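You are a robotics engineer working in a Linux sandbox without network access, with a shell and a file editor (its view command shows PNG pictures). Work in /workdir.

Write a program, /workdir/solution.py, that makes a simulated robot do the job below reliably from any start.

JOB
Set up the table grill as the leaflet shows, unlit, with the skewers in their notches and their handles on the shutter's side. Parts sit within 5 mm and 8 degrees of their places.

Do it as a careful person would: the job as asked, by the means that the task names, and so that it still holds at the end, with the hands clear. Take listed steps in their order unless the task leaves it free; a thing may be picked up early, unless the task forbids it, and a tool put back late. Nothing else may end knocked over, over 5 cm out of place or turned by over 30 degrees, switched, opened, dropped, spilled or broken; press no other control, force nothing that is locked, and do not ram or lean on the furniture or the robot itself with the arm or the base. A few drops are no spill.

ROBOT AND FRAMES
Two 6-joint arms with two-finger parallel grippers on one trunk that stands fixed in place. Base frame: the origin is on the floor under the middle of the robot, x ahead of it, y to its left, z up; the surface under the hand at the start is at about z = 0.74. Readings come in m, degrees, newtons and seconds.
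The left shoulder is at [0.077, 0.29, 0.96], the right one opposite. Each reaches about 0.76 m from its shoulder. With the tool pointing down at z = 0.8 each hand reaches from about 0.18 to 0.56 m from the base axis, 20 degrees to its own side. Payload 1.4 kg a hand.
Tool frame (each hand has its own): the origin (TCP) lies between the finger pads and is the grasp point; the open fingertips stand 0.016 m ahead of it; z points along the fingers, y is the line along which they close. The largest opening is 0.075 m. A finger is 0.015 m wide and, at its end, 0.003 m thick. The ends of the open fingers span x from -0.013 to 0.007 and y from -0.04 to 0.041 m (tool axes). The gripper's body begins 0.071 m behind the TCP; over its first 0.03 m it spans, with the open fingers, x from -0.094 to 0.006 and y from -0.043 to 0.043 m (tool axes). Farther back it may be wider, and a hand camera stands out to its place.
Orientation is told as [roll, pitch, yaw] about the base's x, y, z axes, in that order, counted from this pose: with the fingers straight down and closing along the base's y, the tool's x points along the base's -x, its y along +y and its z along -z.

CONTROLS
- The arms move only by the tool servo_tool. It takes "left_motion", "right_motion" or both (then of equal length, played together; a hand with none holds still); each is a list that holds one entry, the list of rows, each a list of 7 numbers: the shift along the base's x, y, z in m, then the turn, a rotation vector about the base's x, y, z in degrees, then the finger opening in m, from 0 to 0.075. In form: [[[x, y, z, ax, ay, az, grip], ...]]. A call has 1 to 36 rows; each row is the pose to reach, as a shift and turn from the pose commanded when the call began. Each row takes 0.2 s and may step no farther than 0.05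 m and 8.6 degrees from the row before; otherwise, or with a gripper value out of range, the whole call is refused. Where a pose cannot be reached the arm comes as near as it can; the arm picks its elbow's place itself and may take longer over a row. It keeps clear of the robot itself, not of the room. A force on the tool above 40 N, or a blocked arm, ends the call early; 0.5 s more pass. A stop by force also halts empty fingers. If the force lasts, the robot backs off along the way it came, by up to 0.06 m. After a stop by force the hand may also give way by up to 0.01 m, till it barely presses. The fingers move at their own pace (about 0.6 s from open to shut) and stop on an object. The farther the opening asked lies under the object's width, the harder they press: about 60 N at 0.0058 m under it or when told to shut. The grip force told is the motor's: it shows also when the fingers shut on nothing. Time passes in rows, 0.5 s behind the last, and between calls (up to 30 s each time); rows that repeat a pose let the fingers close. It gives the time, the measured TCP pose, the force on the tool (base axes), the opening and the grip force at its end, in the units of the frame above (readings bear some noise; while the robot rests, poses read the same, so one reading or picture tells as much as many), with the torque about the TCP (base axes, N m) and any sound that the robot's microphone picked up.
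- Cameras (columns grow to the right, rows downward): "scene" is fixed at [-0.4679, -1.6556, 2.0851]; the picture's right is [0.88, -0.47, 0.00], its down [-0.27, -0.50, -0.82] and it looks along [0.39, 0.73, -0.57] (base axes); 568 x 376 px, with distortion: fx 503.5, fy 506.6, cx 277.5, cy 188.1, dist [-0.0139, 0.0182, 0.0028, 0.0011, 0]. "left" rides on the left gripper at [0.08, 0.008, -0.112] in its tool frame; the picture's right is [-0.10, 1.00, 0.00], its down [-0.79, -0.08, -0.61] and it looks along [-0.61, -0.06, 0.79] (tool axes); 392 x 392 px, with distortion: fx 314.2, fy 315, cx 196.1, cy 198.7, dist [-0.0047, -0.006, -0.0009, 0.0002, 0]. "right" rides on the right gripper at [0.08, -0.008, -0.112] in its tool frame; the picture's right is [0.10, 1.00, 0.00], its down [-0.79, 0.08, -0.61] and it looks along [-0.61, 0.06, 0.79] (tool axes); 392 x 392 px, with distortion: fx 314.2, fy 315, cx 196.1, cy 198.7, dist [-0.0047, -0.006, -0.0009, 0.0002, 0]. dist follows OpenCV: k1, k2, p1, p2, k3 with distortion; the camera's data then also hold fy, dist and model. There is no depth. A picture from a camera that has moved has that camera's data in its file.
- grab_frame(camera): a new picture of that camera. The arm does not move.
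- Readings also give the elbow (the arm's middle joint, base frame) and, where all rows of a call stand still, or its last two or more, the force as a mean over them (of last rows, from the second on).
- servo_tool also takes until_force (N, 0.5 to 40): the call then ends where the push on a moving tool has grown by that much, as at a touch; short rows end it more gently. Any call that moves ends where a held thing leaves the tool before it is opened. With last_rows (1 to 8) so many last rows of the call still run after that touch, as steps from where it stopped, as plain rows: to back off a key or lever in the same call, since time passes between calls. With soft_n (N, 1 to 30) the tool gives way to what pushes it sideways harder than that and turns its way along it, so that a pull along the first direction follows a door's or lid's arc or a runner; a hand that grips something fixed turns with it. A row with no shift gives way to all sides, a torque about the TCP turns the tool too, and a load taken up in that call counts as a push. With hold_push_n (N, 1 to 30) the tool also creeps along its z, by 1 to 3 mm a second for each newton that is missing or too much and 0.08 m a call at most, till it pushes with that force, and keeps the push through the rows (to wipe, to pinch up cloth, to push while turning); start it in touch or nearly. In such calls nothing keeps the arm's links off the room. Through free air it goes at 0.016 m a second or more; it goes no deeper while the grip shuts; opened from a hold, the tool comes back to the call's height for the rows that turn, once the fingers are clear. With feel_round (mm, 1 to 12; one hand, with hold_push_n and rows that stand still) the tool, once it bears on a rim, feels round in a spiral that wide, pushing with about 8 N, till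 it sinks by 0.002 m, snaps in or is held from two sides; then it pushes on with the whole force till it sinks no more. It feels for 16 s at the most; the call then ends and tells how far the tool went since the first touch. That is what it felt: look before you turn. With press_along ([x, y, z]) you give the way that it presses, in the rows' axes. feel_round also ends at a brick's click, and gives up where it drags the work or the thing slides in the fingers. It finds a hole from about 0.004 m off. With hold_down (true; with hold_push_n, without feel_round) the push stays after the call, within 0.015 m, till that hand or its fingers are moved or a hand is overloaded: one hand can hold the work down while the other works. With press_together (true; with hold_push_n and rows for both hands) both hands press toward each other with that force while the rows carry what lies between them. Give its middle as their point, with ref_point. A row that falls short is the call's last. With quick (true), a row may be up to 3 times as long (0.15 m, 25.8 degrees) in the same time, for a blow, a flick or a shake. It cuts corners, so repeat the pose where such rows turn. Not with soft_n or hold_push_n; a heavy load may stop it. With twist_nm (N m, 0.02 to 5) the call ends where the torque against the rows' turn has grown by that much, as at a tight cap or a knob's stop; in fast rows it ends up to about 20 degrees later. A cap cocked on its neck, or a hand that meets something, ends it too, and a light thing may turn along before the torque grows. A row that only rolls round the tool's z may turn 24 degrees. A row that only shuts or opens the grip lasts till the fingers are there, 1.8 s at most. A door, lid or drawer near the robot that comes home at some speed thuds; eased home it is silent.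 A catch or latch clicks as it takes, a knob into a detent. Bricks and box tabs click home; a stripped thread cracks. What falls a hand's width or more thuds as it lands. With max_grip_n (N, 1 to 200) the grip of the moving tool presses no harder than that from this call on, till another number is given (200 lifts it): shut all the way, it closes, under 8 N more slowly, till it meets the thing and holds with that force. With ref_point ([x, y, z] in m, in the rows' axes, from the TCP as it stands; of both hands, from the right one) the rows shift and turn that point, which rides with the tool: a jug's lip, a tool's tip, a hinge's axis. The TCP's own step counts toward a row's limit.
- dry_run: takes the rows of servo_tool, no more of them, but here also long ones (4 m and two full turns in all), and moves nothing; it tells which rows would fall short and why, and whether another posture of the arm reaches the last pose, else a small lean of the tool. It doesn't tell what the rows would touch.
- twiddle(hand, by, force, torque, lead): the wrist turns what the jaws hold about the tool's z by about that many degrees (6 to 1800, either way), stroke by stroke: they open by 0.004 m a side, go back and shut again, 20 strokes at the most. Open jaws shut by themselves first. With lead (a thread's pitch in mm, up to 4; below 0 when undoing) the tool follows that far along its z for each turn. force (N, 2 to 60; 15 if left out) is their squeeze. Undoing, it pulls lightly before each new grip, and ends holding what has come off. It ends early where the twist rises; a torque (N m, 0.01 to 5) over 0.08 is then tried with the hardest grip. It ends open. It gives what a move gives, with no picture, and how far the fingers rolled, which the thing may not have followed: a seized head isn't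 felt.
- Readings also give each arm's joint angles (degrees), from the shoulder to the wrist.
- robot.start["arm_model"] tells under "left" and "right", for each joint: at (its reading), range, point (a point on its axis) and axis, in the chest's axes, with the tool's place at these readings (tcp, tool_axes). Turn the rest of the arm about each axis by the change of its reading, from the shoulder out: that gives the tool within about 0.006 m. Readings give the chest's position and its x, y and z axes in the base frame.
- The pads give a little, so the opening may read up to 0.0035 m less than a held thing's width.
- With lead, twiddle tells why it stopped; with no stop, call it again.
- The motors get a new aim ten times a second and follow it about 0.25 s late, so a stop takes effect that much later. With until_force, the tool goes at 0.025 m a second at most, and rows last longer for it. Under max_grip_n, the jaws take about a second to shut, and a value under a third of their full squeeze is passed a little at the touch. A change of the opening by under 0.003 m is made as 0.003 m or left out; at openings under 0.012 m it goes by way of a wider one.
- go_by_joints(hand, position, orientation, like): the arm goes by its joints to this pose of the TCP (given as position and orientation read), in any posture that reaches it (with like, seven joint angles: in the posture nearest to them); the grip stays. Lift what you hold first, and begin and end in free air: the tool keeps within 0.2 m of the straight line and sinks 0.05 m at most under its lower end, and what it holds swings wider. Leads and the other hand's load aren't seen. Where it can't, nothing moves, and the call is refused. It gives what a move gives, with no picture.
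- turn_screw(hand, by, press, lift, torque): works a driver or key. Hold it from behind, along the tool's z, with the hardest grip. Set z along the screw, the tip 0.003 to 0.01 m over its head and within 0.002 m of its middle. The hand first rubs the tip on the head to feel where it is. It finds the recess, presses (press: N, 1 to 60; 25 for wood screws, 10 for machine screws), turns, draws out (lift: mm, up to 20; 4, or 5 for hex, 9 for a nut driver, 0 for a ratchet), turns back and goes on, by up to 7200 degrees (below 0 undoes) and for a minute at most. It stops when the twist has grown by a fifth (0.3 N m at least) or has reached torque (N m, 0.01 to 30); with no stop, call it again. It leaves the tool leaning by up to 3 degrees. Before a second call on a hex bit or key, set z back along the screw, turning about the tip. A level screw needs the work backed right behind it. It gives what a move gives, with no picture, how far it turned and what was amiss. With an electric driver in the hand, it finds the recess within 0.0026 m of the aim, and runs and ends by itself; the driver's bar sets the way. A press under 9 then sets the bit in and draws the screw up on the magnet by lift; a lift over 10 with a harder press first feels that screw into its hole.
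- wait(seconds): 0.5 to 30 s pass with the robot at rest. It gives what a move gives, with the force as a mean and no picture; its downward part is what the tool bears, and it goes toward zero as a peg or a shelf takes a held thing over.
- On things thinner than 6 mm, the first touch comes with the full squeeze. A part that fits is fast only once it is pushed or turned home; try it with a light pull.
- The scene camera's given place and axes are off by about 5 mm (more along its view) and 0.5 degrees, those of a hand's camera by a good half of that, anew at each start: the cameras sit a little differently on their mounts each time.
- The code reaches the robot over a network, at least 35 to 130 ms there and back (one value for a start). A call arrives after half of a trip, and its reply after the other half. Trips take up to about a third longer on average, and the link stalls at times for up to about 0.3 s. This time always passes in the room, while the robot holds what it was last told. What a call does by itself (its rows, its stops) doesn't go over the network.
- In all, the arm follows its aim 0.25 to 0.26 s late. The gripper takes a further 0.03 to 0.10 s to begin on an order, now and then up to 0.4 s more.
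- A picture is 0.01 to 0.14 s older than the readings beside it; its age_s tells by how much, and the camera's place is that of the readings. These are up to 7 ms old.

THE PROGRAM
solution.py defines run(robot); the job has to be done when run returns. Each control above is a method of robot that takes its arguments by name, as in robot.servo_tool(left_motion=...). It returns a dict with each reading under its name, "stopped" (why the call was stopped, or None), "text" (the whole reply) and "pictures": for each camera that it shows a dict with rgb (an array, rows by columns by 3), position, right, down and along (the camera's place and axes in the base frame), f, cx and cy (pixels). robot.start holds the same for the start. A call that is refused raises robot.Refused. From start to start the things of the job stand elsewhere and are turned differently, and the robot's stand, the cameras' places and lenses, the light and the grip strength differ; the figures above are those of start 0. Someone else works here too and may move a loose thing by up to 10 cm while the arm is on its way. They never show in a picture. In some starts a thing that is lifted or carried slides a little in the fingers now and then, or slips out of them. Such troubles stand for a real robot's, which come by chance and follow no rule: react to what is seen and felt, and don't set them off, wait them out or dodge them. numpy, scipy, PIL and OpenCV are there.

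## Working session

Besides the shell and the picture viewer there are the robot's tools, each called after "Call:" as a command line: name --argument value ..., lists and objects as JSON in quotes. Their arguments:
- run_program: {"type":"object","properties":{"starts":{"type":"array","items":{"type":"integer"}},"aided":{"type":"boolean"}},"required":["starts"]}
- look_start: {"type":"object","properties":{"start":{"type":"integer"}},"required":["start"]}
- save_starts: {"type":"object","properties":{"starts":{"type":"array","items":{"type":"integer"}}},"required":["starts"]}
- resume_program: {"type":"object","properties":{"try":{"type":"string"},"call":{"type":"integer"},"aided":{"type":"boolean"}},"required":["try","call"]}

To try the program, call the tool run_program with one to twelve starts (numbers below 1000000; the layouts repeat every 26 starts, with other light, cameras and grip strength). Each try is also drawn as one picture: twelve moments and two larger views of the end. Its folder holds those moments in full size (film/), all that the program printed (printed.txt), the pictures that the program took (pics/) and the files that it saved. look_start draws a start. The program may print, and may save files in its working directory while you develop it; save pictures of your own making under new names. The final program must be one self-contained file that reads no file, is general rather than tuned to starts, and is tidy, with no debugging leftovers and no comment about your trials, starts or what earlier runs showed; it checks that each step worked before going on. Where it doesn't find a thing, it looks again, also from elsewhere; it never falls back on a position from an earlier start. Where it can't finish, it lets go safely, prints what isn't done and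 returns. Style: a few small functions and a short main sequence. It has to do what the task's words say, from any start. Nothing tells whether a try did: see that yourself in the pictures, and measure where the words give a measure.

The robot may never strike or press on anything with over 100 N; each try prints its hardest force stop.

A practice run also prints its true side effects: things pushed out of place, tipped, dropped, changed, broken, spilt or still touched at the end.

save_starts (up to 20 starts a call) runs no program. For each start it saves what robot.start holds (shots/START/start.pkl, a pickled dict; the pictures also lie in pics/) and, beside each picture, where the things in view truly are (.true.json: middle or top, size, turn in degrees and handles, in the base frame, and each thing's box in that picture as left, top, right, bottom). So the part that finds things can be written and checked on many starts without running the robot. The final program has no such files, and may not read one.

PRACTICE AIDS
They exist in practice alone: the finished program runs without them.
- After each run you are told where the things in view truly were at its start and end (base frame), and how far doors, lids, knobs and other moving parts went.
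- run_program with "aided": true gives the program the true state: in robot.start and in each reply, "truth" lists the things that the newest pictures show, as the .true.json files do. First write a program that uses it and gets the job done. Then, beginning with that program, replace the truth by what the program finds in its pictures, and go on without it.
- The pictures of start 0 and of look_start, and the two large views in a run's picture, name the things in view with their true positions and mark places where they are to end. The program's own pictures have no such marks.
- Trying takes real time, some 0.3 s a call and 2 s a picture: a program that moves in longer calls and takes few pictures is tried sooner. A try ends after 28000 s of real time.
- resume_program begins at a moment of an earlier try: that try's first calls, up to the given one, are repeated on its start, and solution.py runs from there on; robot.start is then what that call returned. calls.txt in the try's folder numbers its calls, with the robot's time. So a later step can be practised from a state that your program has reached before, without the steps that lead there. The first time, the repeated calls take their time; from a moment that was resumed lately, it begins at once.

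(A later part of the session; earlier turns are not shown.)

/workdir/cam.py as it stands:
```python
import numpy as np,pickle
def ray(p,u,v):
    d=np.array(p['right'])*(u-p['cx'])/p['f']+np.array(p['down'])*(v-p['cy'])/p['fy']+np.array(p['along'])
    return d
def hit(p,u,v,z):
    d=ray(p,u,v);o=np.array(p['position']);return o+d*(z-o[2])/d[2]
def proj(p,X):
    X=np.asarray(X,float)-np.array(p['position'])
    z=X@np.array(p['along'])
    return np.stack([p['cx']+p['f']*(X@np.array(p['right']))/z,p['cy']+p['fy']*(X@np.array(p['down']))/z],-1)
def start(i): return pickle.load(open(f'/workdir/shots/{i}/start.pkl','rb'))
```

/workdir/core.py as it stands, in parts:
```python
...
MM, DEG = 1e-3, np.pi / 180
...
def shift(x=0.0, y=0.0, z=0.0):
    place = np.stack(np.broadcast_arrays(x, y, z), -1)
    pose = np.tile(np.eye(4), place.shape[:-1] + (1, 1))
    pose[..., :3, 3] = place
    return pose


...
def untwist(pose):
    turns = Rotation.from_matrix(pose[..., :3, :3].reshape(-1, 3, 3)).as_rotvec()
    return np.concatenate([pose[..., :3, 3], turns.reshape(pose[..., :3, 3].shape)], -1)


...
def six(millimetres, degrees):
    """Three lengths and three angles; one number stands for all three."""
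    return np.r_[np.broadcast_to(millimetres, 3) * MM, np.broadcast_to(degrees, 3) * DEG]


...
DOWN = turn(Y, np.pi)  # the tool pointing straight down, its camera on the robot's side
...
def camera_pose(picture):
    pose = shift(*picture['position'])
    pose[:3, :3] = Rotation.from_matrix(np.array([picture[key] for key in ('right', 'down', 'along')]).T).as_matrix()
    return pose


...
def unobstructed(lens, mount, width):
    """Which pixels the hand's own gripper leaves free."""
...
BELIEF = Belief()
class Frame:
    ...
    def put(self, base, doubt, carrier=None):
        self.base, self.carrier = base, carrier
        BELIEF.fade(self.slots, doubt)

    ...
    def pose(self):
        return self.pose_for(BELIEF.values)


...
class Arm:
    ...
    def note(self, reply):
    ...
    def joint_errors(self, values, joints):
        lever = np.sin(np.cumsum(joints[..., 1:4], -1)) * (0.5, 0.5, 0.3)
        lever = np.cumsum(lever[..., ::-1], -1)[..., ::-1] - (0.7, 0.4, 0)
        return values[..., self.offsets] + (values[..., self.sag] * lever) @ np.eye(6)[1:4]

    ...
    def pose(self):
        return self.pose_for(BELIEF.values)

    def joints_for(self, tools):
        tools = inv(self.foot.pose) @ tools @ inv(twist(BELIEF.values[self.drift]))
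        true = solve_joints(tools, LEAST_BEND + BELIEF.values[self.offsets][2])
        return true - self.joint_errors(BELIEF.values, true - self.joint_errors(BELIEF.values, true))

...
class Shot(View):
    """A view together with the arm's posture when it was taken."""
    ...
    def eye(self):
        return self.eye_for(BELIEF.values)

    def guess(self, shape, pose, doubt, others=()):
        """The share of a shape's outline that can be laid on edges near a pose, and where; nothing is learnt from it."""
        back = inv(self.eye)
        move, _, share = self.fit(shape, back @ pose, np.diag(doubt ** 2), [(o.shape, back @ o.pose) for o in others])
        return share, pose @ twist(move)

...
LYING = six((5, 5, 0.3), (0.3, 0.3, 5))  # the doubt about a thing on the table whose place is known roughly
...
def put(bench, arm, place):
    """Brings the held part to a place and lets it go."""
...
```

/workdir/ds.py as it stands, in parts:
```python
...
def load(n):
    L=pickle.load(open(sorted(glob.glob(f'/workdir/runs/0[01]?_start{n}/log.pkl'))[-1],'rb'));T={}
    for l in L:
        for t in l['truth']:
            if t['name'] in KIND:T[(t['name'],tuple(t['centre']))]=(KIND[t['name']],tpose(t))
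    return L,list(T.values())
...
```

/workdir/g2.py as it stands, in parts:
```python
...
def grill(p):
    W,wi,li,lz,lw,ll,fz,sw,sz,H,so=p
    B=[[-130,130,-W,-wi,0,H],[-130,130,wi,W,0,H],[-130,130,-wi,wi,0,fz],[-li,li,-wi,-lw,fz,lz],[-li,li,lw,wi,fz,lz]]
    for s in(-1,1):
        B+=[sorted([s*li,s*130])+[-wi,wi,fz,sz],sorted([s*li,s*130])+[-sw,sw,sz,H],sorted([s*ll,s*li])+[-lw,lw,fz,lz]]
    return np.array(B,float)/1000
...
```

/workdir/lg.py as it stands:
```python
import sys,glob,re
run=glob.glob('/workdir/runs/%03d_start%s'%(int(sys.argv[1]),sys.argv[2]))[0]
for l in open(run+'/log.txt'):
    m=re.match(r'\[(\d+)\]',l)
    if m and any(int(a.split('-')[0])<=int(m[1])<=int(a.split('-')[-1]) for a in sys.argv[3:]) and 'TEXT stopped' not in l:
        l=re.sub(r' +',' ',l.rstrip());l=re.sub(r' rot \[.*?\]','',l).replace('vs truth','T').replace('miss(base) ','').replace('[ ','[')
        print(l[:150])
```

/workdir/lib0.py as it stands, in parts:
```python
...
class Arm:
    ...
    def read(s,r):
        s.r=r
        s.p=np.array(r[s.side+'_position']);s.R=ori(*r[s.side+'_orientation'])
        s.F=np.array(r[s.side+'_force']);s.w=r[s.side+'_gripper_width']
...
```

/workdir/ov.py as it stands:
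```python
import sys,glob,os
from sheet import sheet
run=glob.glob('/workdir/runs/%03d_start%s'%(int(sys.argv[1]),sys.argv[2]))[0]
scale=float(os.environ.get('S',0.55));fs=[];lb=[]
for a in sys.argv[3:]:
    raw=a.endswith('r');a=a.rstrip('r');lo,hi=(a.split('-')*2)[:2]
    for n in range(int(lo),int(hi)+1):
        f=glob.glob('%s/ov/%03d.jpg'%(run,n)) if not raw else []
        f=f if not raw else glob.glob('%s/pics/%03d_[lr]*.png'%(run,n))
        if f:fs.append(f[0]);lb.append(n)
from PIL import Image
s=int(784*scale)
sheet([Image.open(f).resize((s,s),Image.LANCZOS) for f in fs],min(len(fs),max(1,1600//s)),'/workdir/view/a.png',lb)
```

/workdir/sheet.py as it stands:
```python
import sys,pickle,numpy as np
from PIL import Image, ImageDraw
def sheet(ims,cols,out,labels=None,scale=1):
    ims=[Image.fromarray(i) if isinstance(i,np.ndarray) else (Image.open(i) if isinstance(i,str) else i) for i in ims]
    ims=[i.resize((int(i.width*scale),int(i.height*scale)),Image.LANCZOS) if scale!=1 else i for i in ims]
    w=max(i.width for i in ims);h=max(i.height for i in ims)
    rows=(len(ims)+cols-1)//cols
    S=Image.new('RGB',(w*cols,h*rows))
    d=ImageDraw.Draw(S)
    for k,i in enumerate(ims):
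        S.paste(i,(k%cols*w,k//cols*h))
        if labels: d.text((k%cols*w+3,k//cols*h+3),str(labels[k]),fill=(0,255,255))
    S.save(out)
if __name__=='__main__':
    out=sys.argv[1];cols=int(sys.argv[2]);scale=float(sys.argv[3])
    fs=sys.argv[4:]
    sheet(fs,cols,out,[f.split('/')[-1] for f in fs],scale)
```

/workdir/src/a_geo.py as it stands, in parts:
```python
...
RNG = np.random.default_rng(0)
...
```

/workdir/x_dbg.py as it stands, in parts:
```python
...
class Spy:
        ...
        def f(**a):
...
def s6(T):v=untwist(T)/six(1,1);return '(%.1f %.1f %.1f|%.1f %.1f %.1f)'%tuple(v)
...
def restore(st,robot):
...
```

View /workdir/view/a.png

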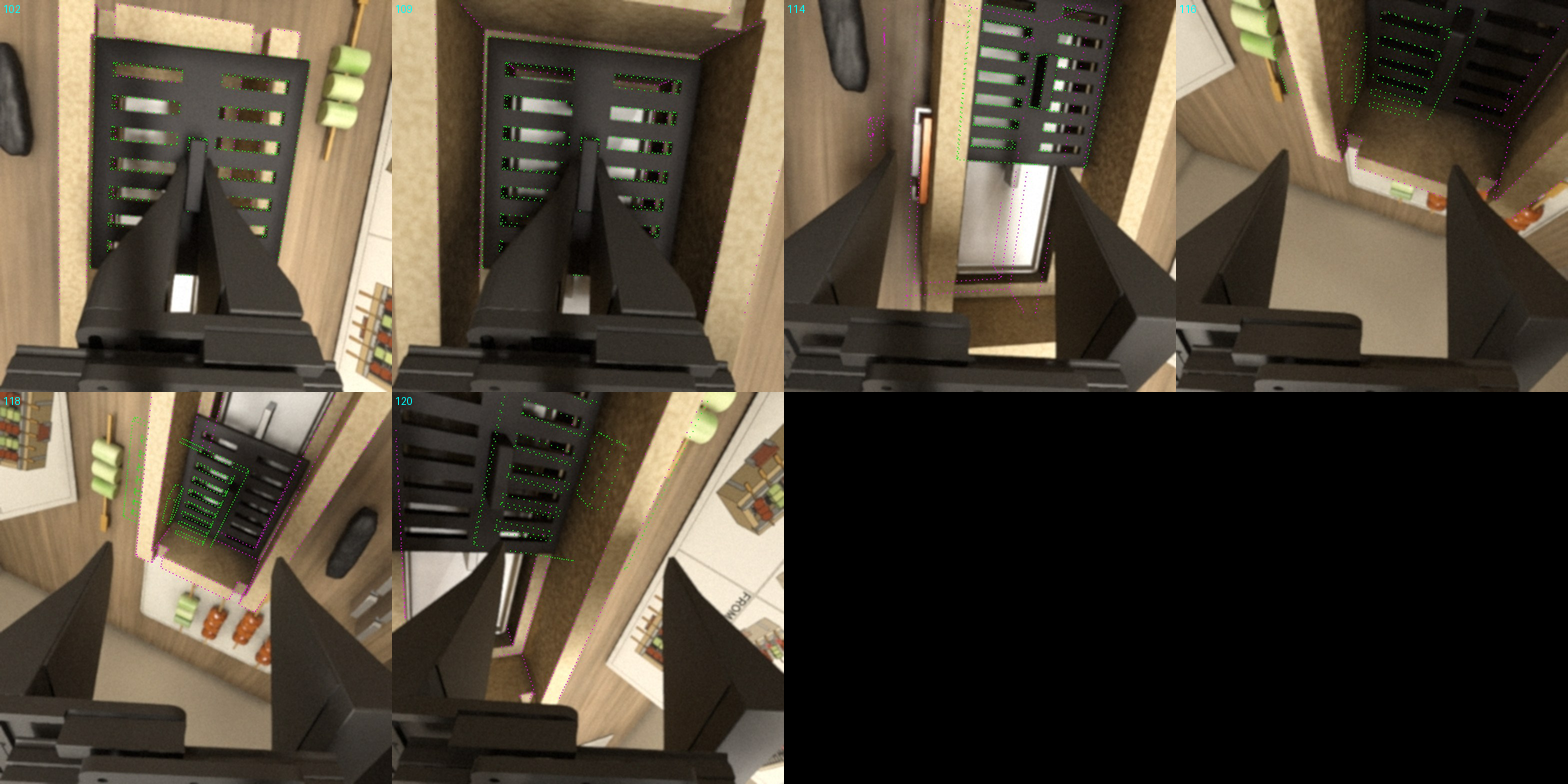

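```bash
cd /workdir; python lg.py 16 3 113-113; cat > /tmp/c.py <<'EOF'
import pickle,json,glob,sys,re
import numpy as np
from scipy.spatial.transform import Rotation
exec(open('/workdir/core.py').read())
np.set_printoptions(precision=1,suppress=True,linewidth=200)
for run in sorted(glob.glob('/workdir/runs/016_*')):
    rec=pickle.load(open(run+'/rec.pkl','rb'));calls=open(run+'/calls.txt').read().split('\n')
    pics={int(f.split('/')[-1][:3]):f for f in glob.glob(run+'/pics/*_[lr]*.json')}
    if run.endswith('t3'):print(calls[110:116], list(rec[0][1].keys()), json.load(open(pics[114])))
    k=0;mount={};out=[]
    for l in calls:
        m=re.match(r'\s*(\d+)\D',l)
        if not m:continue
        n=int(m[1])
        if 'servo_tool' in l:last=rec[k][1];k+=1
        elif 'grab_frame' in l and n in pics:
            j=json.load(open(pics[n]));side='left' if 'left' in pics[n] else 'right'
            T=shift(*last[side+'_position'])@DOWN;T[:3,:3]=Rotation.from_euler('xyz',last[side+'_orientation'],degrees=True).as_matrix()@T[:3,:3]
            M=inv(T)@camera_pose(j);mount.setdefault(side,M);d=untwist(inv(mount[side])@M)/six(1,1)
            if norm(d[:3])>1 or norm(d[3:])>0.4:out.append((n,round(norm(d[:3]),1),round(norm(d[3:]),1)))
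    print(run[-7:],len(pics),[(a,float(b),float(c)) for a,b,c in out])
EOF
python /tmp/c.py
```

```text
[113] go r [23.7 39.7 77.4 48.5 -13.7 111. ] miss [-0.1 -0.5 0.6 -1.4 -0.4 0.2] 0.1s
_start0 82 [(13, 282.0, 11.4), (15, 133.3, 93.2), (23, 378.8, 52.2), (28, 502.6, 85.2), (34, 183.0, 65.2), (40, 433.5, 166.8), (61, 54.7, 14.5), (73, 100.4, 74.6), (75, 385.2, 53.8), (90, 351.4, 44.4), (102, 258.5, 33.5), (111, 287.2, 59.2), (113, 206.1, 34.2), (138, 316.8, 82.8), (155, 244.5, 35.5), (157, 268.6, 72.4), (159, 412.1, 166.8), (166, 385.9, 94.0), (178, 191.6, 89.0), (189, 176.4, 46.3), (197, 298.8, 71.0), (199, 295.9, 33.8)]
start12 84 [(11, 187.6, 27.9), (27, 43.4, 18.9), (31, 408.3, 60.7), (33, 223.4, 123.5), (43, 225.2, 164.5), (45, 88.5, 57.9), (50, 192.7, 72.2), (58, 335.0, 39.9), (62, 266.4, 62.0), (64, 133.0, 49.1), (78, 276.1, 12.9), (87, 207.8, 130.4), (116, 274.2, 96.6), (125, 152.0, 71.5), (127, 183.3, 63.4), (129, 335.1, 45.4), (133, 194.7, 22.1), (135, 81.8, 79.7), (137, 94.9, 63.5), (148, 328.4, 49.9), (155, 137.2, 64.2), (157, 413.6, 86.1), (159, 149.3, 53.4), (161, 364.2, 104.2), (174, 200.8, 120.4), (176, 203.4, 45.4), (186, 81.4, 84.5), (203, 115.4, 31.0), (205, 301.5, 75.4)]
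start14 76 [(21, 561.4, 49.4), (23, 464.0, 41.0), (31, 224.8, 83.9), (33, 384.0, 14.3), (77, 153.4, 80.4), (86, 221.2, 92.5), (96, 323.3, 40.2), (102, 322.6, 124.2), (104, 469.6, 116.4), (106, 467.8, 47.6), (118, 459.6, 89.7), (120, 198.1, 102.0), (130, 176.1, 89.0), (132, 260.5, 119.1), (134, 325.7, 61.5), (144, 297.3, 125.0), (149, 615.3, 170.7), (151, 132.9, 75.5), (153, 439.3, 38.8), (155, 387.4, 83.4), (167, 140.0, 90.9), (177, 380.6, 47.9), (179, 177.5, 91.4), (181, 585.3, 152.4)]
_start2 134 [(13, 166.3, 44.0), (15, 175.2, 27.8), (17, 343.0, 72.5), (44, 175.4, 163.1), (57, 95.1, 28.6), (63, 371.6, 89.9), (95, 270.1, 48.5), (97, 413.6, 72.3), (99, 169.1, 69.8), (105, 331.2, 32.6), (165, 405.7, 91.4), (168, 392.5, 90.3), (186, 330.6, 74.4), (218, 416.3, 93.2), (230, 439.4, 92.2), (234, 142.8, 5.4), (260, 403.4, 69.1), (266, 67.3, 46.1), (282, 204.4, 4.1), (291, 155.7, 85.2), (321, 251.4, 173.5), (334, 113.2, 69.3), (380, 100.5, 85.8), (418, 56.9, 4.9), (449, 97.0, 16.8), (452, 90.9, 10.2), (456, 89.9, 10.3), (461, 104.6, 14.5), (464, 103.0, 10.1), (466, 96.8, 10.4)]Traceback (most recent call last):
  File "/tmp/c.py", line 9, in <module>
    if run.endswith('t3'):print(calls[110:116], list(rec[0][1].keys()), json.load(open(pics[114])))
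                                                                                       ~~~~^^^^^
KeyError: 114
```

```bash
cd /workdir; sed -n 110,116p runs/016_start3/calls.txt | cut -c1-200; ls runs/016_start3/pics | head -20 | tr '\n' ' '; ls runs/016_start3/pics | wc -l; cat $(ls runs/016_start3/pics/*.json | sed -n 8p); cat runs/016_start3/printed.txt | head
```

```text
110 191.2 s servo_tool
111 192.8 s servo_tool
112 194.0 s servo_tool
113 195.4 s servo_tool
114 195.4 s grab_frame
115 202.7 s servo_tool
116 202.8 s grab_frame
000_left.json 000_left.png 000_right.json 000_right.png 000_scene.json 000_scene.png 003_left.json 003_left.png 006_left.json 006_left.png 008_left.json 008_left.png 011_left.json 011_left.png 013_left.json 013_left.png 015_left.json 015_left.png 018_left.json 018_left.png 188
{"position": [0.3619, 0.1018, 1.134], "right": [-0.9656, 0.0828, -0.2463], "down": [-0.0654, 0.84, 0.5386], "along": [0.2515, 0.5362, -0.8057], "f": 314.2, "cx": 196.1, "cy": 198.7, "fy": 315.0, "dist": [-0.0047, -0.006, -0.0009, 0.0002, 0], "model": "radial", "age_s": 0.03}120 no way to handle the grate
152 no way to handle the grate
181 no way to handle the grate
213 no way to handle the grate
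247 no way to handle the grate
left ['grate', 'grate', 'charcoal', 'charcoal', 'charcoal', 'charcoal', 'rail', 'rail', 'chicken', 'leek', 'chicken', 'leek', 'chicken'] carries 8
```

```bash
cd /workdir; cat > /tmp/c.py <<'EOF'
import pickle,json,glob,sys,re
import numpy as np
from scipy.spatial.transform import Rotation
exec(open('/workdir/core.py').read())
np.set_printoptions(precision=1,suppress=True,linewidth=200)
for run in sorted(glob.glob('/workdir/runs/016_*')):
    rec=pickle.load(open(run+'/rec.pkl','rb'));calls=open(run+'/calls.txt').read().split('\n')
    pics=sorted(glob.glob(run+'/pics/*_[lr]*.json'))[2:]
    k=0;p=0;mount={};out=[]
    for l in calls:
        m=re.match(r'\s*(\d+)\D',l)
        if not m:continue
        n=int(m[1])
        if 'servo_tool' in l:last=rec[k][1];rows=rec[k][0];k+=1
        elif 'grab_frame' in l:
            j=json.load(open(pics[p]));side='left' if 'left' in pics[p] else 'right';p+=1
            T=shift(*last[side+'_position'])@DOWN;T[:3,:3]=Rotation.from_euler('xyz',last[side+'_orientation'],degrees=True).as_matrix()@T[:3,:3]
            M=inv(T)@camera_pose(j);mount.setdefault(side,M);d=untwist(inv(mount[side])@M)/six(1,1)
            if norm(d[:3])>1 or norm(d[3:])>0.4 or (n==114 and run.endswith('t3')):out.append((n,float(round(norm(d[:3]),1)),float(round(norm(d[3:]),1)),j['age_s']))
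            if n==114 and run.endswith('t3'):print(np.array(rows['right_motion'][0])*([1000]*3+[1]*3+[1000]),last)
    print(run[-7:],len(pics),out)
EOF
python /tmp/c.py; python lg.py 16 3 109-113
```

```text
_start0 81 [(7, 1.0, 0.2, 0.038), (17, 1.3, 0.2, 0.043), (21, 1.3, 0.1, 0.042), (113, 1.1, 0.1, 0.03)]
start12 83 [(27, 1.5, 0.1, 0.095), (35, 1.2, 0.2, 0.124), (39, 1.1, 0.1, 0.112), (41, 1.0, 0.2, 0.124), (45, 1.3, 0.2, 0.1), (62, 1.3, 0.1, 0.124), (64, 1.0, 0.1, 0.097), (70, 1.2, 0.1, 0.122), (73, 1.1, 0.1, 0.105), (78, 1.2, 0.1, 0.098), (95, 1.1, 0.1, 0.094), (97, 1.1, 0.1, 0.118), (99, 1.1, 0.1, 0.096), (103, 1.4, 0.2, 0.12), (105, 1.1, 0.1, 0.105), (107, 1.5, 0.1, 0.112), (131, 1.0, 0.1, 0.094), (135, 1.5, 0.2, 0.111), (137, 1.2, 0.1, 0.125), (170, 1.4, 0.1, 0.123), (174, 1.1, 0.1, 0.105), (176, 1.2, 0.2, 0.117), (180, 1.7, 0.2, 0.094), (186, 1.1, 0.1, 0.114), (194, 1.1, 0.1, 0.097), (196, 1.1, 0.1, 0.112), (200, 1.2, 0.1, 0.094)]
start14 75 [(19, 1.1, 0.1, 0.048), (25, 1.2, 0.1, 0.05), (31, 1.1, 0.3, 0.037), (33, 1.0, 0.1, 0.029), (35, 1.2, 0.1, 0.034), (40, 1.0, 0.1, 0.034), (61, 1.0, 0.1, 0.04), (108, 1.1, 0.1, 0.045), (110, 1.3, 0.1, 0.023), (112, 1.1, 0.1, 0.05), (138, 1.1, 0.1, 0.035), (163, 1.3, 0.2, 0.035), (167, 1.0, 0.2, 0.035), (181, 1.1, 0.2, 0.029), (189, 1.1, 0.2, 0.049), (191, 1.2, 0.2, 0.026), (193, 1.1, 0.1, 0.035)]
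_start2 133 [(17, 1.1, 0.1, 0.021), (21, 1.3, 0.2, 0.034), (23, 1.6, 0.2, 0.035), (36, 1.3, 0.2, 0.025), (38, 1.0, 0.1, 0.039), (44, 1.4, 0.1, 0.038), (47, 1.4, 0.2, 0.03), (52, 1.3, 0.2, 0.032), (57, 2.0, 0.2, 0.026), (59, 1.2, 0.1, 0.03), (80, 1.2, 0.0, 0.016), (91, 1.4, 0.1, 0.029), (95, 1.5, 0.1, 0.038), (97, 1.4, 0.2, 0.026), (99, 1.2, 0.2, 0.025), (101, 1.3, 0.1, 0.029), (116, 1.0, 0.0, 0.019), (130, 1.4, 0.1, 0.03), (132, 1.1, 0.1, 0.042), (138, 1.6, 0.1, 0.033), (141, 1.6, 0.1, 0.019), (148, 1.3, 0.1, 0.022), (153, 1.2, 0.2, 0.046), (157, 1.0, 0.1, 0.019), (184, 1.4, 0.2, 0.032), (186, 1.2, 0.2, 0.037), (193, 1.3, 0.1, 0.021), (197, 1.6, 0.1, 0.026), (201, 1.2, 0.1, 0.032), (225, 1.1, 0.1, 0.038), (230, 1.6, 0.2, 0.019), (234, 1.2, 0.1, 0.035), (236, 1.5, 0.1, 0.023), (242, 1.3, 0.2, 0.023), (245, 1.4, 0.1, 0.035), (249, 1.2, 0.2, 0.043), (282, 1.2, 0.1, 0.041), (284, 1.5, 0.2, 0.033), (291, 1.1, 0.1, 0.023), (294, 1.1, 0.2, 0.04), (300, 1.2, 0.2, 0.024), (303, 1.1, 0.2, 0.029), (310, 1.5, 0.1, 0.047), (318, 1.1, 0.1, 0.046), (321, 1.4, 0.2, 0.016), (324, 1.8, 0.2, 0.018), (329, 1.1, 0.1, 0.021), (337, 1.8, 0.2, 0.04), (339, 1.3, 0.2, 0.022), (345, 1.6, 0.2, 0.018), (353, 1.3, 0.2, 0.041), (356, 1.3, 0.1, 0.028), (359, 1.4, 0.2, 0.038), (364, 1.2, 0.1, 0.022), (372, 1.6, 0.2, 0.02), (374, 1.2, 0.1, 0.021), (392, 1.3, 0.2, 0.021), (415, 1.1, 0.1, 0.026), (418, 1.1, 0.2, 0.035), (441, 1.2, 0.1, 0.029), (443, 1.2, 0.2, 0.02), (461, 1.3, 0.2, 0.017), (484, 1.5, 0.2, 0.027)]
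[[-13.2 -21.3   4.3  -4.1  -5.1   0.   75. ]
 [-37.7 -47.8   3.8  -8.2 -10.   -0.2  75. ]] {'stopped': None, 'clock': 195.4, 'left_position': [0.2439, 0.2999, 1.1038], 'left_orientation': [-0.1, -25.9, 0.3], 'left_force': [-0.5, -0.7, 0.5], 'left_wrist_torque': [-0.02, -0.01, 0.0], 'left_gripper_width': 0.075, 'left_gripper_force': 0.0, 'left_joint angles': [0.1, -25.0, 0.0, 95.1, 84.0, 90.1, 0.4], 'left_elbow': [-0.032, 0.2998, 1.1992], 'right_position': [0.4941, -0.0229, 0.893], 'right_orientation': [10.2, 18.4, -84.0], 'right_force': [-0.9, 0.0, -0.2], 'right_wrist_torque': [0.05, 0.06, 0.02], 'right_gripper_width': 0.0749, 'right_gripper_force': 0.0, 'right_joint angles': [23.6, 39.3, 0.0, 77.9, 47.2, 76.0, 111.2], 'right_elbow': [0.2307, -0.2251, 1.164], "right joints allow a turn about the tool's z of": [0.0, -230.0], 'chest position': [-0.0, 0.0001, 0.96], 'chest axes': [[1.0, 0.0, 0.0], [0.0, 1.0, 0.0], [0.0, 0.0, 1.0]]}
_start3 91 [(11, 1.1, 0.1, 0.03), (13, 1.1, 0.1, 0.047), (21, 1.5, 0.1, 0.046), (23, 1.0, 0.2, 0.04), (42, 1.2, 0.2, 0.026), (44, 1.3, 0.1, 0.022), (50, 1.1, 0.1, 0.031), (58, 1.3, 0.1, 0.04), (114, 1.9, 0.2, 0.047), (135, 1.8, 0.1, 0.043), (144, 1.3, 0.1, 0.025), (148, 1.1, 0.1, 0.046), (150, 1.0, 0.2, 0.018), (152, 1.0, 0.1, 0.031), (160, 1.8, 0.1, 0.044), (168, 1.0, 0.1, 0.039), (192, 1.5, 0.1, 0.018), (203, 1.4, 0.1, 0.05), (205, 1.3, 0.0, 0.027), (211, 1.4, 0.1, 0.02), (226, 1.2, 0.4, 0.038), (228, 1.2, 0.1, 0.032), (233, 1.8, 0.2, 0.029), (239, 1.3, 0.1, 0.022), (241, 1.2, 0.0, 0.029), (243, 1.0, 0.2, 0.041), (247, 1.2, 0.1, 0.042)]
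_start4 123 [(15, 1.4, 0.1, 0.047), (19, 1.1, 0.1, 0.02), (23, 1.0, 0.2, 0.034), (36, 1.3, 0.1, 0.025), (38, 1.1, 0.1, 0.036), (45, 1.4, 0.0, 0.031), (96, 1.2, 0.0, 0.038), (98, 1.6, 0.1, 0.02), (108, 1.4, 0.0, 0.028), (115, 1.0, 0.1, 0.041), (120, 1.1, 0.1, 0.031), (123, 1.5, 0.0, 0.032), (125, 1.5, 0.1, 0.048), (131, 1.6, 0.1, 0.04), (134, 1.0, 0.1, 0.032), (141, 1.4, 0.1, 0.016), (146, 1.1, 0.1, 0.027), (157, 1.2, 0.1, 0.026), (164, 1.3, 0.1, 0.027), (172, 1.0, 0.0, 0.041), (183, 1.5, 0.1, 0.031), (189, 1.2, 0.1, 0.034), (191, 1.7, 0.2, 0.038), (195, 1.1, 0.1, 0.022), (199, 1.4, 0.1, 0.044), (201, 1.6, 0.2, 0.038), (203, 1.3, 0.2, 0.024), (214, 1.3, 0.1, 0.039), (224, 1.3, 0.1, 0.021), (228, 1.3, 0.0, 0.042), (232, 1.8, 0.1, 0.044), (234, 1.4, 0.1, 0.033), (238, 1.2, 0.1, 0.035), (240, 1.4, 0.2, 0.044), (251, 2.2, 0.4, 0.04), (260, 1.1, 0.1, 0.049), (264, 1.1, 0.1, 0.034), (268, 1.3, 0.0, 0.017), (270, 1.2, 0.1, 0.031), (272, 1.7, 0.1, 0.018), (285, 1.4, 0.2, 0.047), (295, 1.4, 0.1, 0.048), (303, 1.6, 0.1, 0.033), (307, 1.3, 0.1, 0.044), (309, 1.3, 0.1, 0.028), (328, 1.8, 0.1, 0.024), (332, 1.3, 0.1, 0.041), (336, 1.1, 0.1, 0.041), (339, 1.3, 0.1, 0.018), (342, 1.2, 0.1, 0.028), (346, 1.1, 0.1, 0.034), (351, 1.0, 0.1, 0.018), (355, 1.3, 0.1, 0.034), (358, 1.2, 0.1, 0.039), (370, 1.4, 0.1, 0.028), (374, 1.4, 0.1, 0.029), (382, 1.3, 0.1, 0.022), (390, 1.8, 0.0, 0.035)]
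_start6 115 [(7, 1.1, 0.1, 0.043), (17, 1.3, 0.1, 0.023), (19, 1.1, 0.2, 0.033), (23, 1.8, 0.2, 0.043), (36, 1.4, 0.1, 0.051), (38, 1.2, 0.1, 0.032), (47, 1.1, 0.1, 0.03), (51, 1.4, 0.2, 0.048), (53, 1.4, 0.2, 0.031), (74, 1.4, 0.1, 0.028), (76, 1.6, 0.2, 0.043), (82, 1.3, 0.1, 0.036), (85, 1.6, 0.2, 0.03), (95, 1.1, 0.2, 0.037), (124, 1.3, 0.1, 0.019), (126, 1.1, 0.2, 0.048), (132, 1.1, 0.1, 0.052), (147, 1.4, 0.2, 0.042), (180, 1.1, 0.2, 0.043), (187, 1.3, 0.1, 0.045), (190, 1.3, 0.2, 0.03), (194, 2.1, 0.2, 0.035), (199, 1.5, 0.2, 0.034), (227, 1.1, 0.2, 0.034), (229, 1.3, 0.2, 0.026), (235, 1.1, 0.2, 0.032), (238, 1.2, 0.1, 0.034), (242, 1.1, 0.1, 0.049), (247, 1.6, 0.2, 0.038), (295, 1.7, 0.2, 0.047), (297, 1.5, 0.3, 0.03), (299, 1.3, 0.1, 0.05), (301, 1.5, 0.1, 0.047), (303, 1.6, 0.2, 0.037), (305, 1.1, 0.1, 0.034), (319, 1.3, 0.1, 0.03), (325, 1.2, 0.1, 0.026), (327, 1.1, 0.2, 0.046), (349, 1.7, 0.1, 0.028), (353, 1.0, 0.1, 0.024), (355, 1.3, 0.1, 0.05)]
_start7 138 [(5, 1.6, 0.1, 0.084), (7, 1.4, 0.1, 0.106), (15, 1.6, 0.1, 0.097), (17, 1.6, 0.3, 0.111), (19, 1.3, 0.1, 0.109), (21, 1.2, 0.2, 0.088), (23, 1.3, 0.1, 0.1), (25, 1.2, 0.1, 0.112), (38, 1.4, 0.2, 0.093), (40, 1.1, 0.2, 0.082), (46, 1.2, 0.1, 0.101), (49, 1.1, 0.1, 0.088), (54, 1.2, 0.2, 0.091), (59, 1.5, 0.2, 0.101), (96, 1.3, 0.1, 0.086), (99, 1.3, 0.1, 0.105), (111, 1.4, 0.1, 0.104), (144, 1.3, 0.1, 0.109), (150, 1.0, 0.1, 0.084), (153, 1.3, 0.1, 0.086), (157, 1.3, 0.2, 0.11), (166, 1.2, 0.2, 0.114), (188, 1.3, 0.1, 0.098), (190, 1.1, 0.1, 0.106), (194, 1.4, 0.2, 0.099), (196, 1.5, 0.1, 0.098), (205, 1.1, 0.1, 0.102), (207, 1.5, 0.1, 0.101), (209, 1.3, 0.1, 0.108), (211, 1.4, 0.2, 0.105), (213, 1.6, 0.1, 0.105), (215, 1.4, 0.3, 0.107), (217, 1.2, 0.1, 0.108), (219, 1.2, 0.2, 0.109), (221, 1.3, 0.1, 0.105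), (228, 1.2, 0.1, 0.098), (253, 1.1, 0.0, 0.11), (257, 1.9, 0.2, 0.1), (259, 1.5, 0.1, 0.112), (265, 1.6, 0.2, 0.109), (268, 1.3, 0.2, 0.104), (272, 1.6, 0.2, 0.111), (277, 1.6, 0.2, 0.088), (313, 1.6, 0.2, 0.087), (316, 1.0, 0.1, 0.109), (320, 1.6, 0.2, 0.09), (325, 1.1, 0.1, 0.088), (330, 1.3, 0.2, 0.091), (337, 1.6, 0.2, 0.101), (340, 2.3, 0.2, 0.093), (345, 1.7, 0.1, 0.085), (350, 1.5, 0.1, 0.083), (355, 1.3, 0.2, 0.107), (361, 1.6, 0.2, 0.092), (369, 1.3, 0.2, 0.084), (374, 1.5, 0.2, 0.081), (377, 1.6, 0.2, 0.082), (379, 1.6, 0.2, 0.091), (400, 1.3, 0.1, 0.1), (402, 1.7, 0.2, 0.099), (411, 1.3, 0.1, 0.086), (420, 1.5, 0.1, 0.108), (423, 1.7, 0.2, 0.111), (425, 1.2, 0.1, 0.103), (438, 1.0, 0.1, 0.081), (443, 1.3, 0.2, 0.092), (446, 1.8, 0.3, 0.09), (448, 1.6, 0.2, 0.083), (457, 1.2, 0.2, 0.089), (467, 1.9, 0.3, 0.096), (471, 1.1, 0.0, 0.098), (476, 1.3, 0.4, 0.083), (479, 1.5, 0.2, 0.104), (481, 1.6, 0.2, 0.089), (494, 1.0, 0.1, 0.081)]
[109] loc r grate 0.83*/0.83/0.83 521 moved (0.0 0.1 -0.0|0.1 -0.0 -0.0) T [0.8 1.8 -0.2]
[109] loc r grill 0.91*/0.91 203 moved (-1.2 0.8 0.5|-0.3 0.0 -0.0) T [12.8 9.3 -0. ]
[109] bottom grate [2.2 1. 1.4] top 3.1
[110] grip 19.3 -> 19.8
[111] move [3.9 5.4 5.2] F [4.3 1.5 -0.8]
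[112] grip 75.0 -> 74.9
[113] go r [23.7 39.7 77.4 48.5 -13.7 111. ] miss [-0.1 -0.5 0.6 -1.4 -0.4 0.2] 0.1s
```

```bash
cd /workdir; S=1 python ov.py 16 3 114 116
```

```text
(no output)
```

View /workdir/view/a.png

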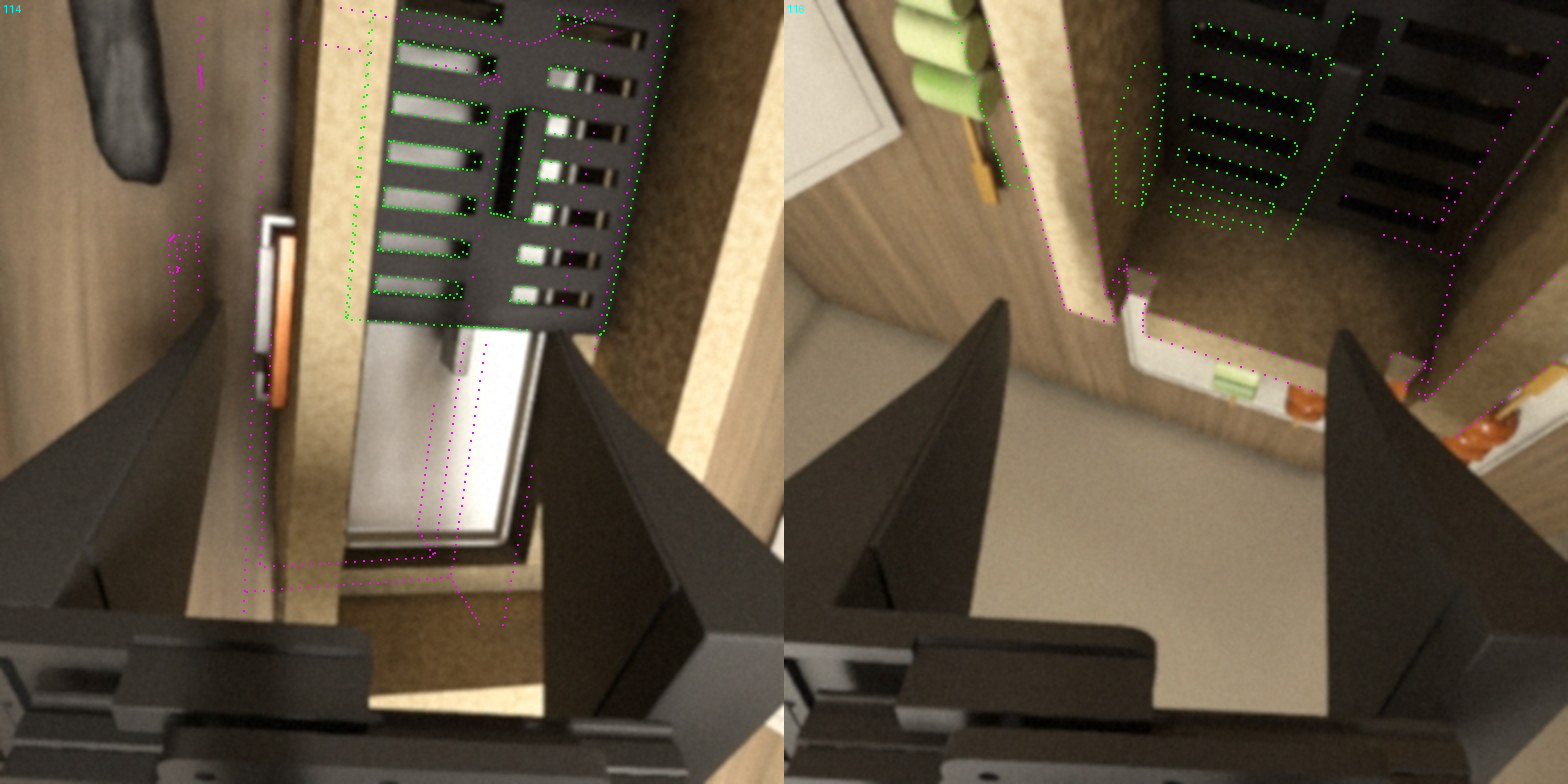

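```bash
cd /workdir; cat > rp.py <<'EOF'
# helpers to look at a run's recorded shots offline
import pickle,json,glob,sys,re,os
exec(open('/workdir/core.py').read())
_cwd=os.getcwd();os.makedirs('/tmp/fake',exist_ok=True);os.chdir('/tmp/fake')
exec(open('/workdir/x_dbg.py').read())
from cam import start
class Dummy:
    def __init__(s):os.chdir('/workdir');s.start=start(0);os.chdir('/tmp/fake')
def calls(run):
    """call number -> (name, last servo reply, picture file)"""
    rec=pickle.load(open(run+'/rec.pkl','rb'));pics=sorted(glob.glob(run+'/pics/*_[lr]*.json'))[2:];k=p=0;out={};last=None
    for l in open(run+'/calls.txt'):
        m=re.match(r'\s*(\d+)\D',l)
        if not m:continue
        f=None
        if 'servo_tool' in l:last=rec[k][1];k+=1
        elif 'grab_frame' in l:f=pics[p];p+=1
        out[int(m[1])]=(last,f)
    return out
def picture(f):
    j=json.load(open(f));j['rgb']=np.array(Image.open(f[:-4]+'png').convert('RGB'));return j
def bench_at(run,n):
    BELIEF.__init__();return restore(pickle.load(open(run+'/ck/%d.pkl'%n,'rb')),Dummy())
EOF
cat > /tmp/c.py <<'EOF'
exec(open('/workdir/rp.py').read())
run='/workdir/runs/016_start3';C=calls(run);b=bench_at(run,120);arm=b.arms[1]
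pic=picture(C[114][1]);arm.note(C[112][0]);j0=arm.joints;arm.note(C[113][0]);j1=arm.joints
print(j0/DEG,j1/DEG)
for t in np.arange(-.2,1.3,.1):
    arm.joints=j0+t*(j1-j0);shot=Shot(arm,pic,unobstructed(pic,inv(arm.pose)@arm.camera.pose,arm.width))
    s,p=shot.guess(b.grill.shape,b.grill.pose,six(6,1.5),[]);print('%.1f %.2f'%(t,s),s6(inv(b.grill.pose)@p))
for k in range(6):
  for d in(-8,8):
    arm.joints=j1+np.eye(6)[k]*d*DEG;shot=Shot(arm,pic,unobstructed(pic,inv(arm.pose)@arm.camera.pose,arm.width))
    s,p=shot.guess(b.grill.shape,b.grill.pose,six(10,2.5),[])
    if s>.6:print(k,d,'%.2f'%(s),s6(inv(b.grill.pose)@p))
EOF
python /tmp/c.py
```

```text
[ 23.8  63.6  37.7  69.3 -24.9 113.4] [ 23.6  39.3  78.   47.  -14.  111.2]
-0.2 0.36 (4.4 13.3 -10.3|-2.5 2.1 -1.6)
-0.1 0.34 (-0.0 8.7 -15.1|-0.5 0.6 0.9)
0.0 0.35 (4.4 11.3 -13.1|0.3 0.4 1.0)
0.1 0.36 (-8.7 16.9 4.9|-4.7 1.7 -1.5)
0.2 0.35 (-5.7 17.6 -29.3|-1.4 -0.4 -0.6)
0.3 0.33 (-8.8 16.7 -15.5|-3.8 -0.4 0.3)
0.4 0.22 (1.0 1.1 1.4|-0.5 -1.4 0.7)
0.5 0.33 (2.1 18.9 -21.4|0.2 -0.4 -0.6)
0.6 0.36 (-8.3 17.9 -14.8|-0.9 -1.9 0.8)
0.7 0.36 (-1.2 16.9 -13.0|0.2 -2.6 0.6)
0.8 0.30 (-6.2 14.3 -9.1|-0.9 0.9 2.1)
0.9 0.35 (-2.5 10.6 -4.8|0.2 -0.6 -0.2)
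1.0 0.34 (5.3 8.0 -3.7|1.2 -1.2 -0.2)
1.1 0.38 (1.6 2.5 -2.5|0.7 -1.3 -0.4)
1.2 0.40 (5.4 23.9 6.9|1.4 1.3 0.2)
1 8 0.68 (-2.5 3.9 -44.5|-3.5 -1.6 0.1)
3 8 0.68 (3.2 -11.4 14.5|-3.6 -1.6 0.1)
```

```bash
cd /workdir; cat > /tmp/c.py <<'EOF'
exec(open('/workdir/rp.py').read())
run='/workdir/runs/016_start3';C=calls(run);b=bench_at(run,120);arm=b.arms[1]
pic=picture(C[114][1]);arm.note(C[113][0]);j1=arm.joints
G=[t for t in b.things if t.kind=='grate' and t.carrier][0];G.put(shift(-.055,0,.046),LYING,b.grill)
best=[]
for k in range(30):
    arm.joints=j1+np.array([0,0,0,8,0,0])*DEG+RNG.normal(size=6)*DEG*1.5;shot=Shot(arm,pic,unobstructed(pic,inv(arm.pose)@arm.camera.pose,arm.width))
    s,p=shot.guess(b.grill.shape,b.grill.pose,six(10,2.5),[G])
    eye=b.grill.pose@inv(p)@shot.eye;tool=eye@inv(inv(arm.pose)@arm.camera.pose)
    best.append((s,(arm.joints_for(tool)-j1)/DEG,tool))
best.sort(key=lambda x:-x[0]);arm.joints=j1
for s,d,tool in best[:4]:print('%.2f'%s,d,(tool-arm.pose)[:3,3]*1000,s6(inv(arm.pose)@tool))
print(arm.joint_errors(BELIEF.values,j1)/DEG)
print(C[113][0]['right_joint angles'],C[112][0]['right_joint angles'],C[115][0]['right_joint angles'])
EOF
python /tmp/c.py; ls runs/016_start3/pics | sed -n 55,70p | tr '\n' ' '
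```

```text
0.72 [-0.2 -1.3  7.5 -2.1 -0.   0. ] [-23.4 -12.7 -28. ] (-18.9 -29.5 16.3|3.5 -1.5 1.2)
0.70 [-0.2 -1.4  7.7 -2.3 -0.   0. ] [-23.4 -12.9 -28.1] (-19.0 -29.6 16.2|3.5 -1.5 1.2)
0.64 [-1.3 -0.1 -3.  10.6 -3.1 -0.5] [-21.  -12.8   8.4] (-6.6 -19.0 -16.5|7.3 -0.0 2.8)
0.63 [-2.  -2.4  9.5 -2.8 -0.8 -1.8] [-23.  -26.6 -28.3] (-31.9 -29.8 11.6|3.5 -1.2 1.1)
[ 0.6  0.9 -1.1 -3.9 -0.8  1.7]
[23.6, 39.3, 0.0, 77.9, 47.2, 76.0, 111.2] [23.8, 63.6, 0.0, 37.7, 69.3, 65.1, 113.5] [33.3, 55.3, 0.0, 51.4, 45.8, 74.8, -55.1]
085_right.json 085_right.png 087_right.json 087_right.png 094_right.json 094_right.png 098_right.json 098_right.png 104_right.json 104_right.png 109_right.json 109_right.png 113_right.json 113_right.png 115_right.json 115_right.png 
```

```bash
cd /workdir; for a in "6 264-275" "7 182-190" "7 295-301"; do python lg.py 16 $a | grep 'loc . cha\|bottom\|PLACED'; done; python - <<'EOF'
import glob
from sheet import sheet
from PIL import Image
fs=[('6',n) for n in (271,273,275)]+[('7',n) for n in (186,188,190,297,299,301)]
fs=[(s,n) for s,n in fs if glob.glob('/workdir/runs/016_start%s/ov/%03d.jpg'%(s,n))]
sheet([Image.open('/workdir/runs/016_start%s/ov/%03d.jpg'%(s,n)).resize((520,520),Image.LANCZOS) for s,n in fs],3,'/workdir/view/a.png',['%s %d'%f for f in fs])
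EOF
```

```text
[266] loc r charcoal 0.95*/1.00/1.00 19 moved (-0.1 0.0 0.2|0.1 0.0 0.0) T [-0.9 -1.6 1.6]
[266] bottom charcoal [0.1 -0.6 1.1] top 1.2
[271] loc r charcoal 0.87*/0.90/0.92 64 moved (3.6 -2.1 0.4|1.5 -0.2 -0.6) T [-0.8 0.7 0.1]
[273] loc r charcoal 0.77/0.80/0.92* 53 moved (-1.6 -0.9 -5.1|-3.7 -1.8 0.1) T [-0.8 -1.3 -5. ]
[275] loc r charcoal 0.81*/0.88/0.86 67 moved (0.4 -1.9 0.2|-8.1 -3.0 2.0) T [-0.5 -1.7 -4.9]
[275] PLACED charcoal (-2.1 4.7 -4.4|-7.7 16.0 -177.7) False
[186] loc r charcoal 0.83/0.93*/0.88 53 moved (-0.8 4.5 5.3|0.4 0.4 -3.1) T [-3.2 -1.8 5. ]
[188] loc r charcoal 0.73/0.84*/0.86 65 moved (4.7 1.2 2.7|5.3 -2.8 3.5) T [-3.1 2.4 7.6]
[190] loc r charcoal 0.88*/0.79/0.76 67 moved (-2.2 -2.1 -3.0|4.0 3.7 -2.5) T [-0.6 1. 4.2]
[190] PLACED charcoal (-2.3 -3.6 4.6|-1.8 14.9 177.6) False
[296] loc r charcoal 0.95*/0.92/0.89 38 moved (0.0 0.0 0.0|-0.0 0.0 -0.0) T [5. -0.3 -1.1]
[296] bottom charcoal [0.5 -1.2 0.3] top 0.5
[301] loc r charcoal 0.79*/0.80/0.90 68 moved (-1.7 -4.9 0.8|-0.2 -0.1 -2.4) T [3.2 1.3 0.6]
[301] PLACED charcoal (-2.0 -4.2 0.1|-0.0 -0.0 -2.4) False
```

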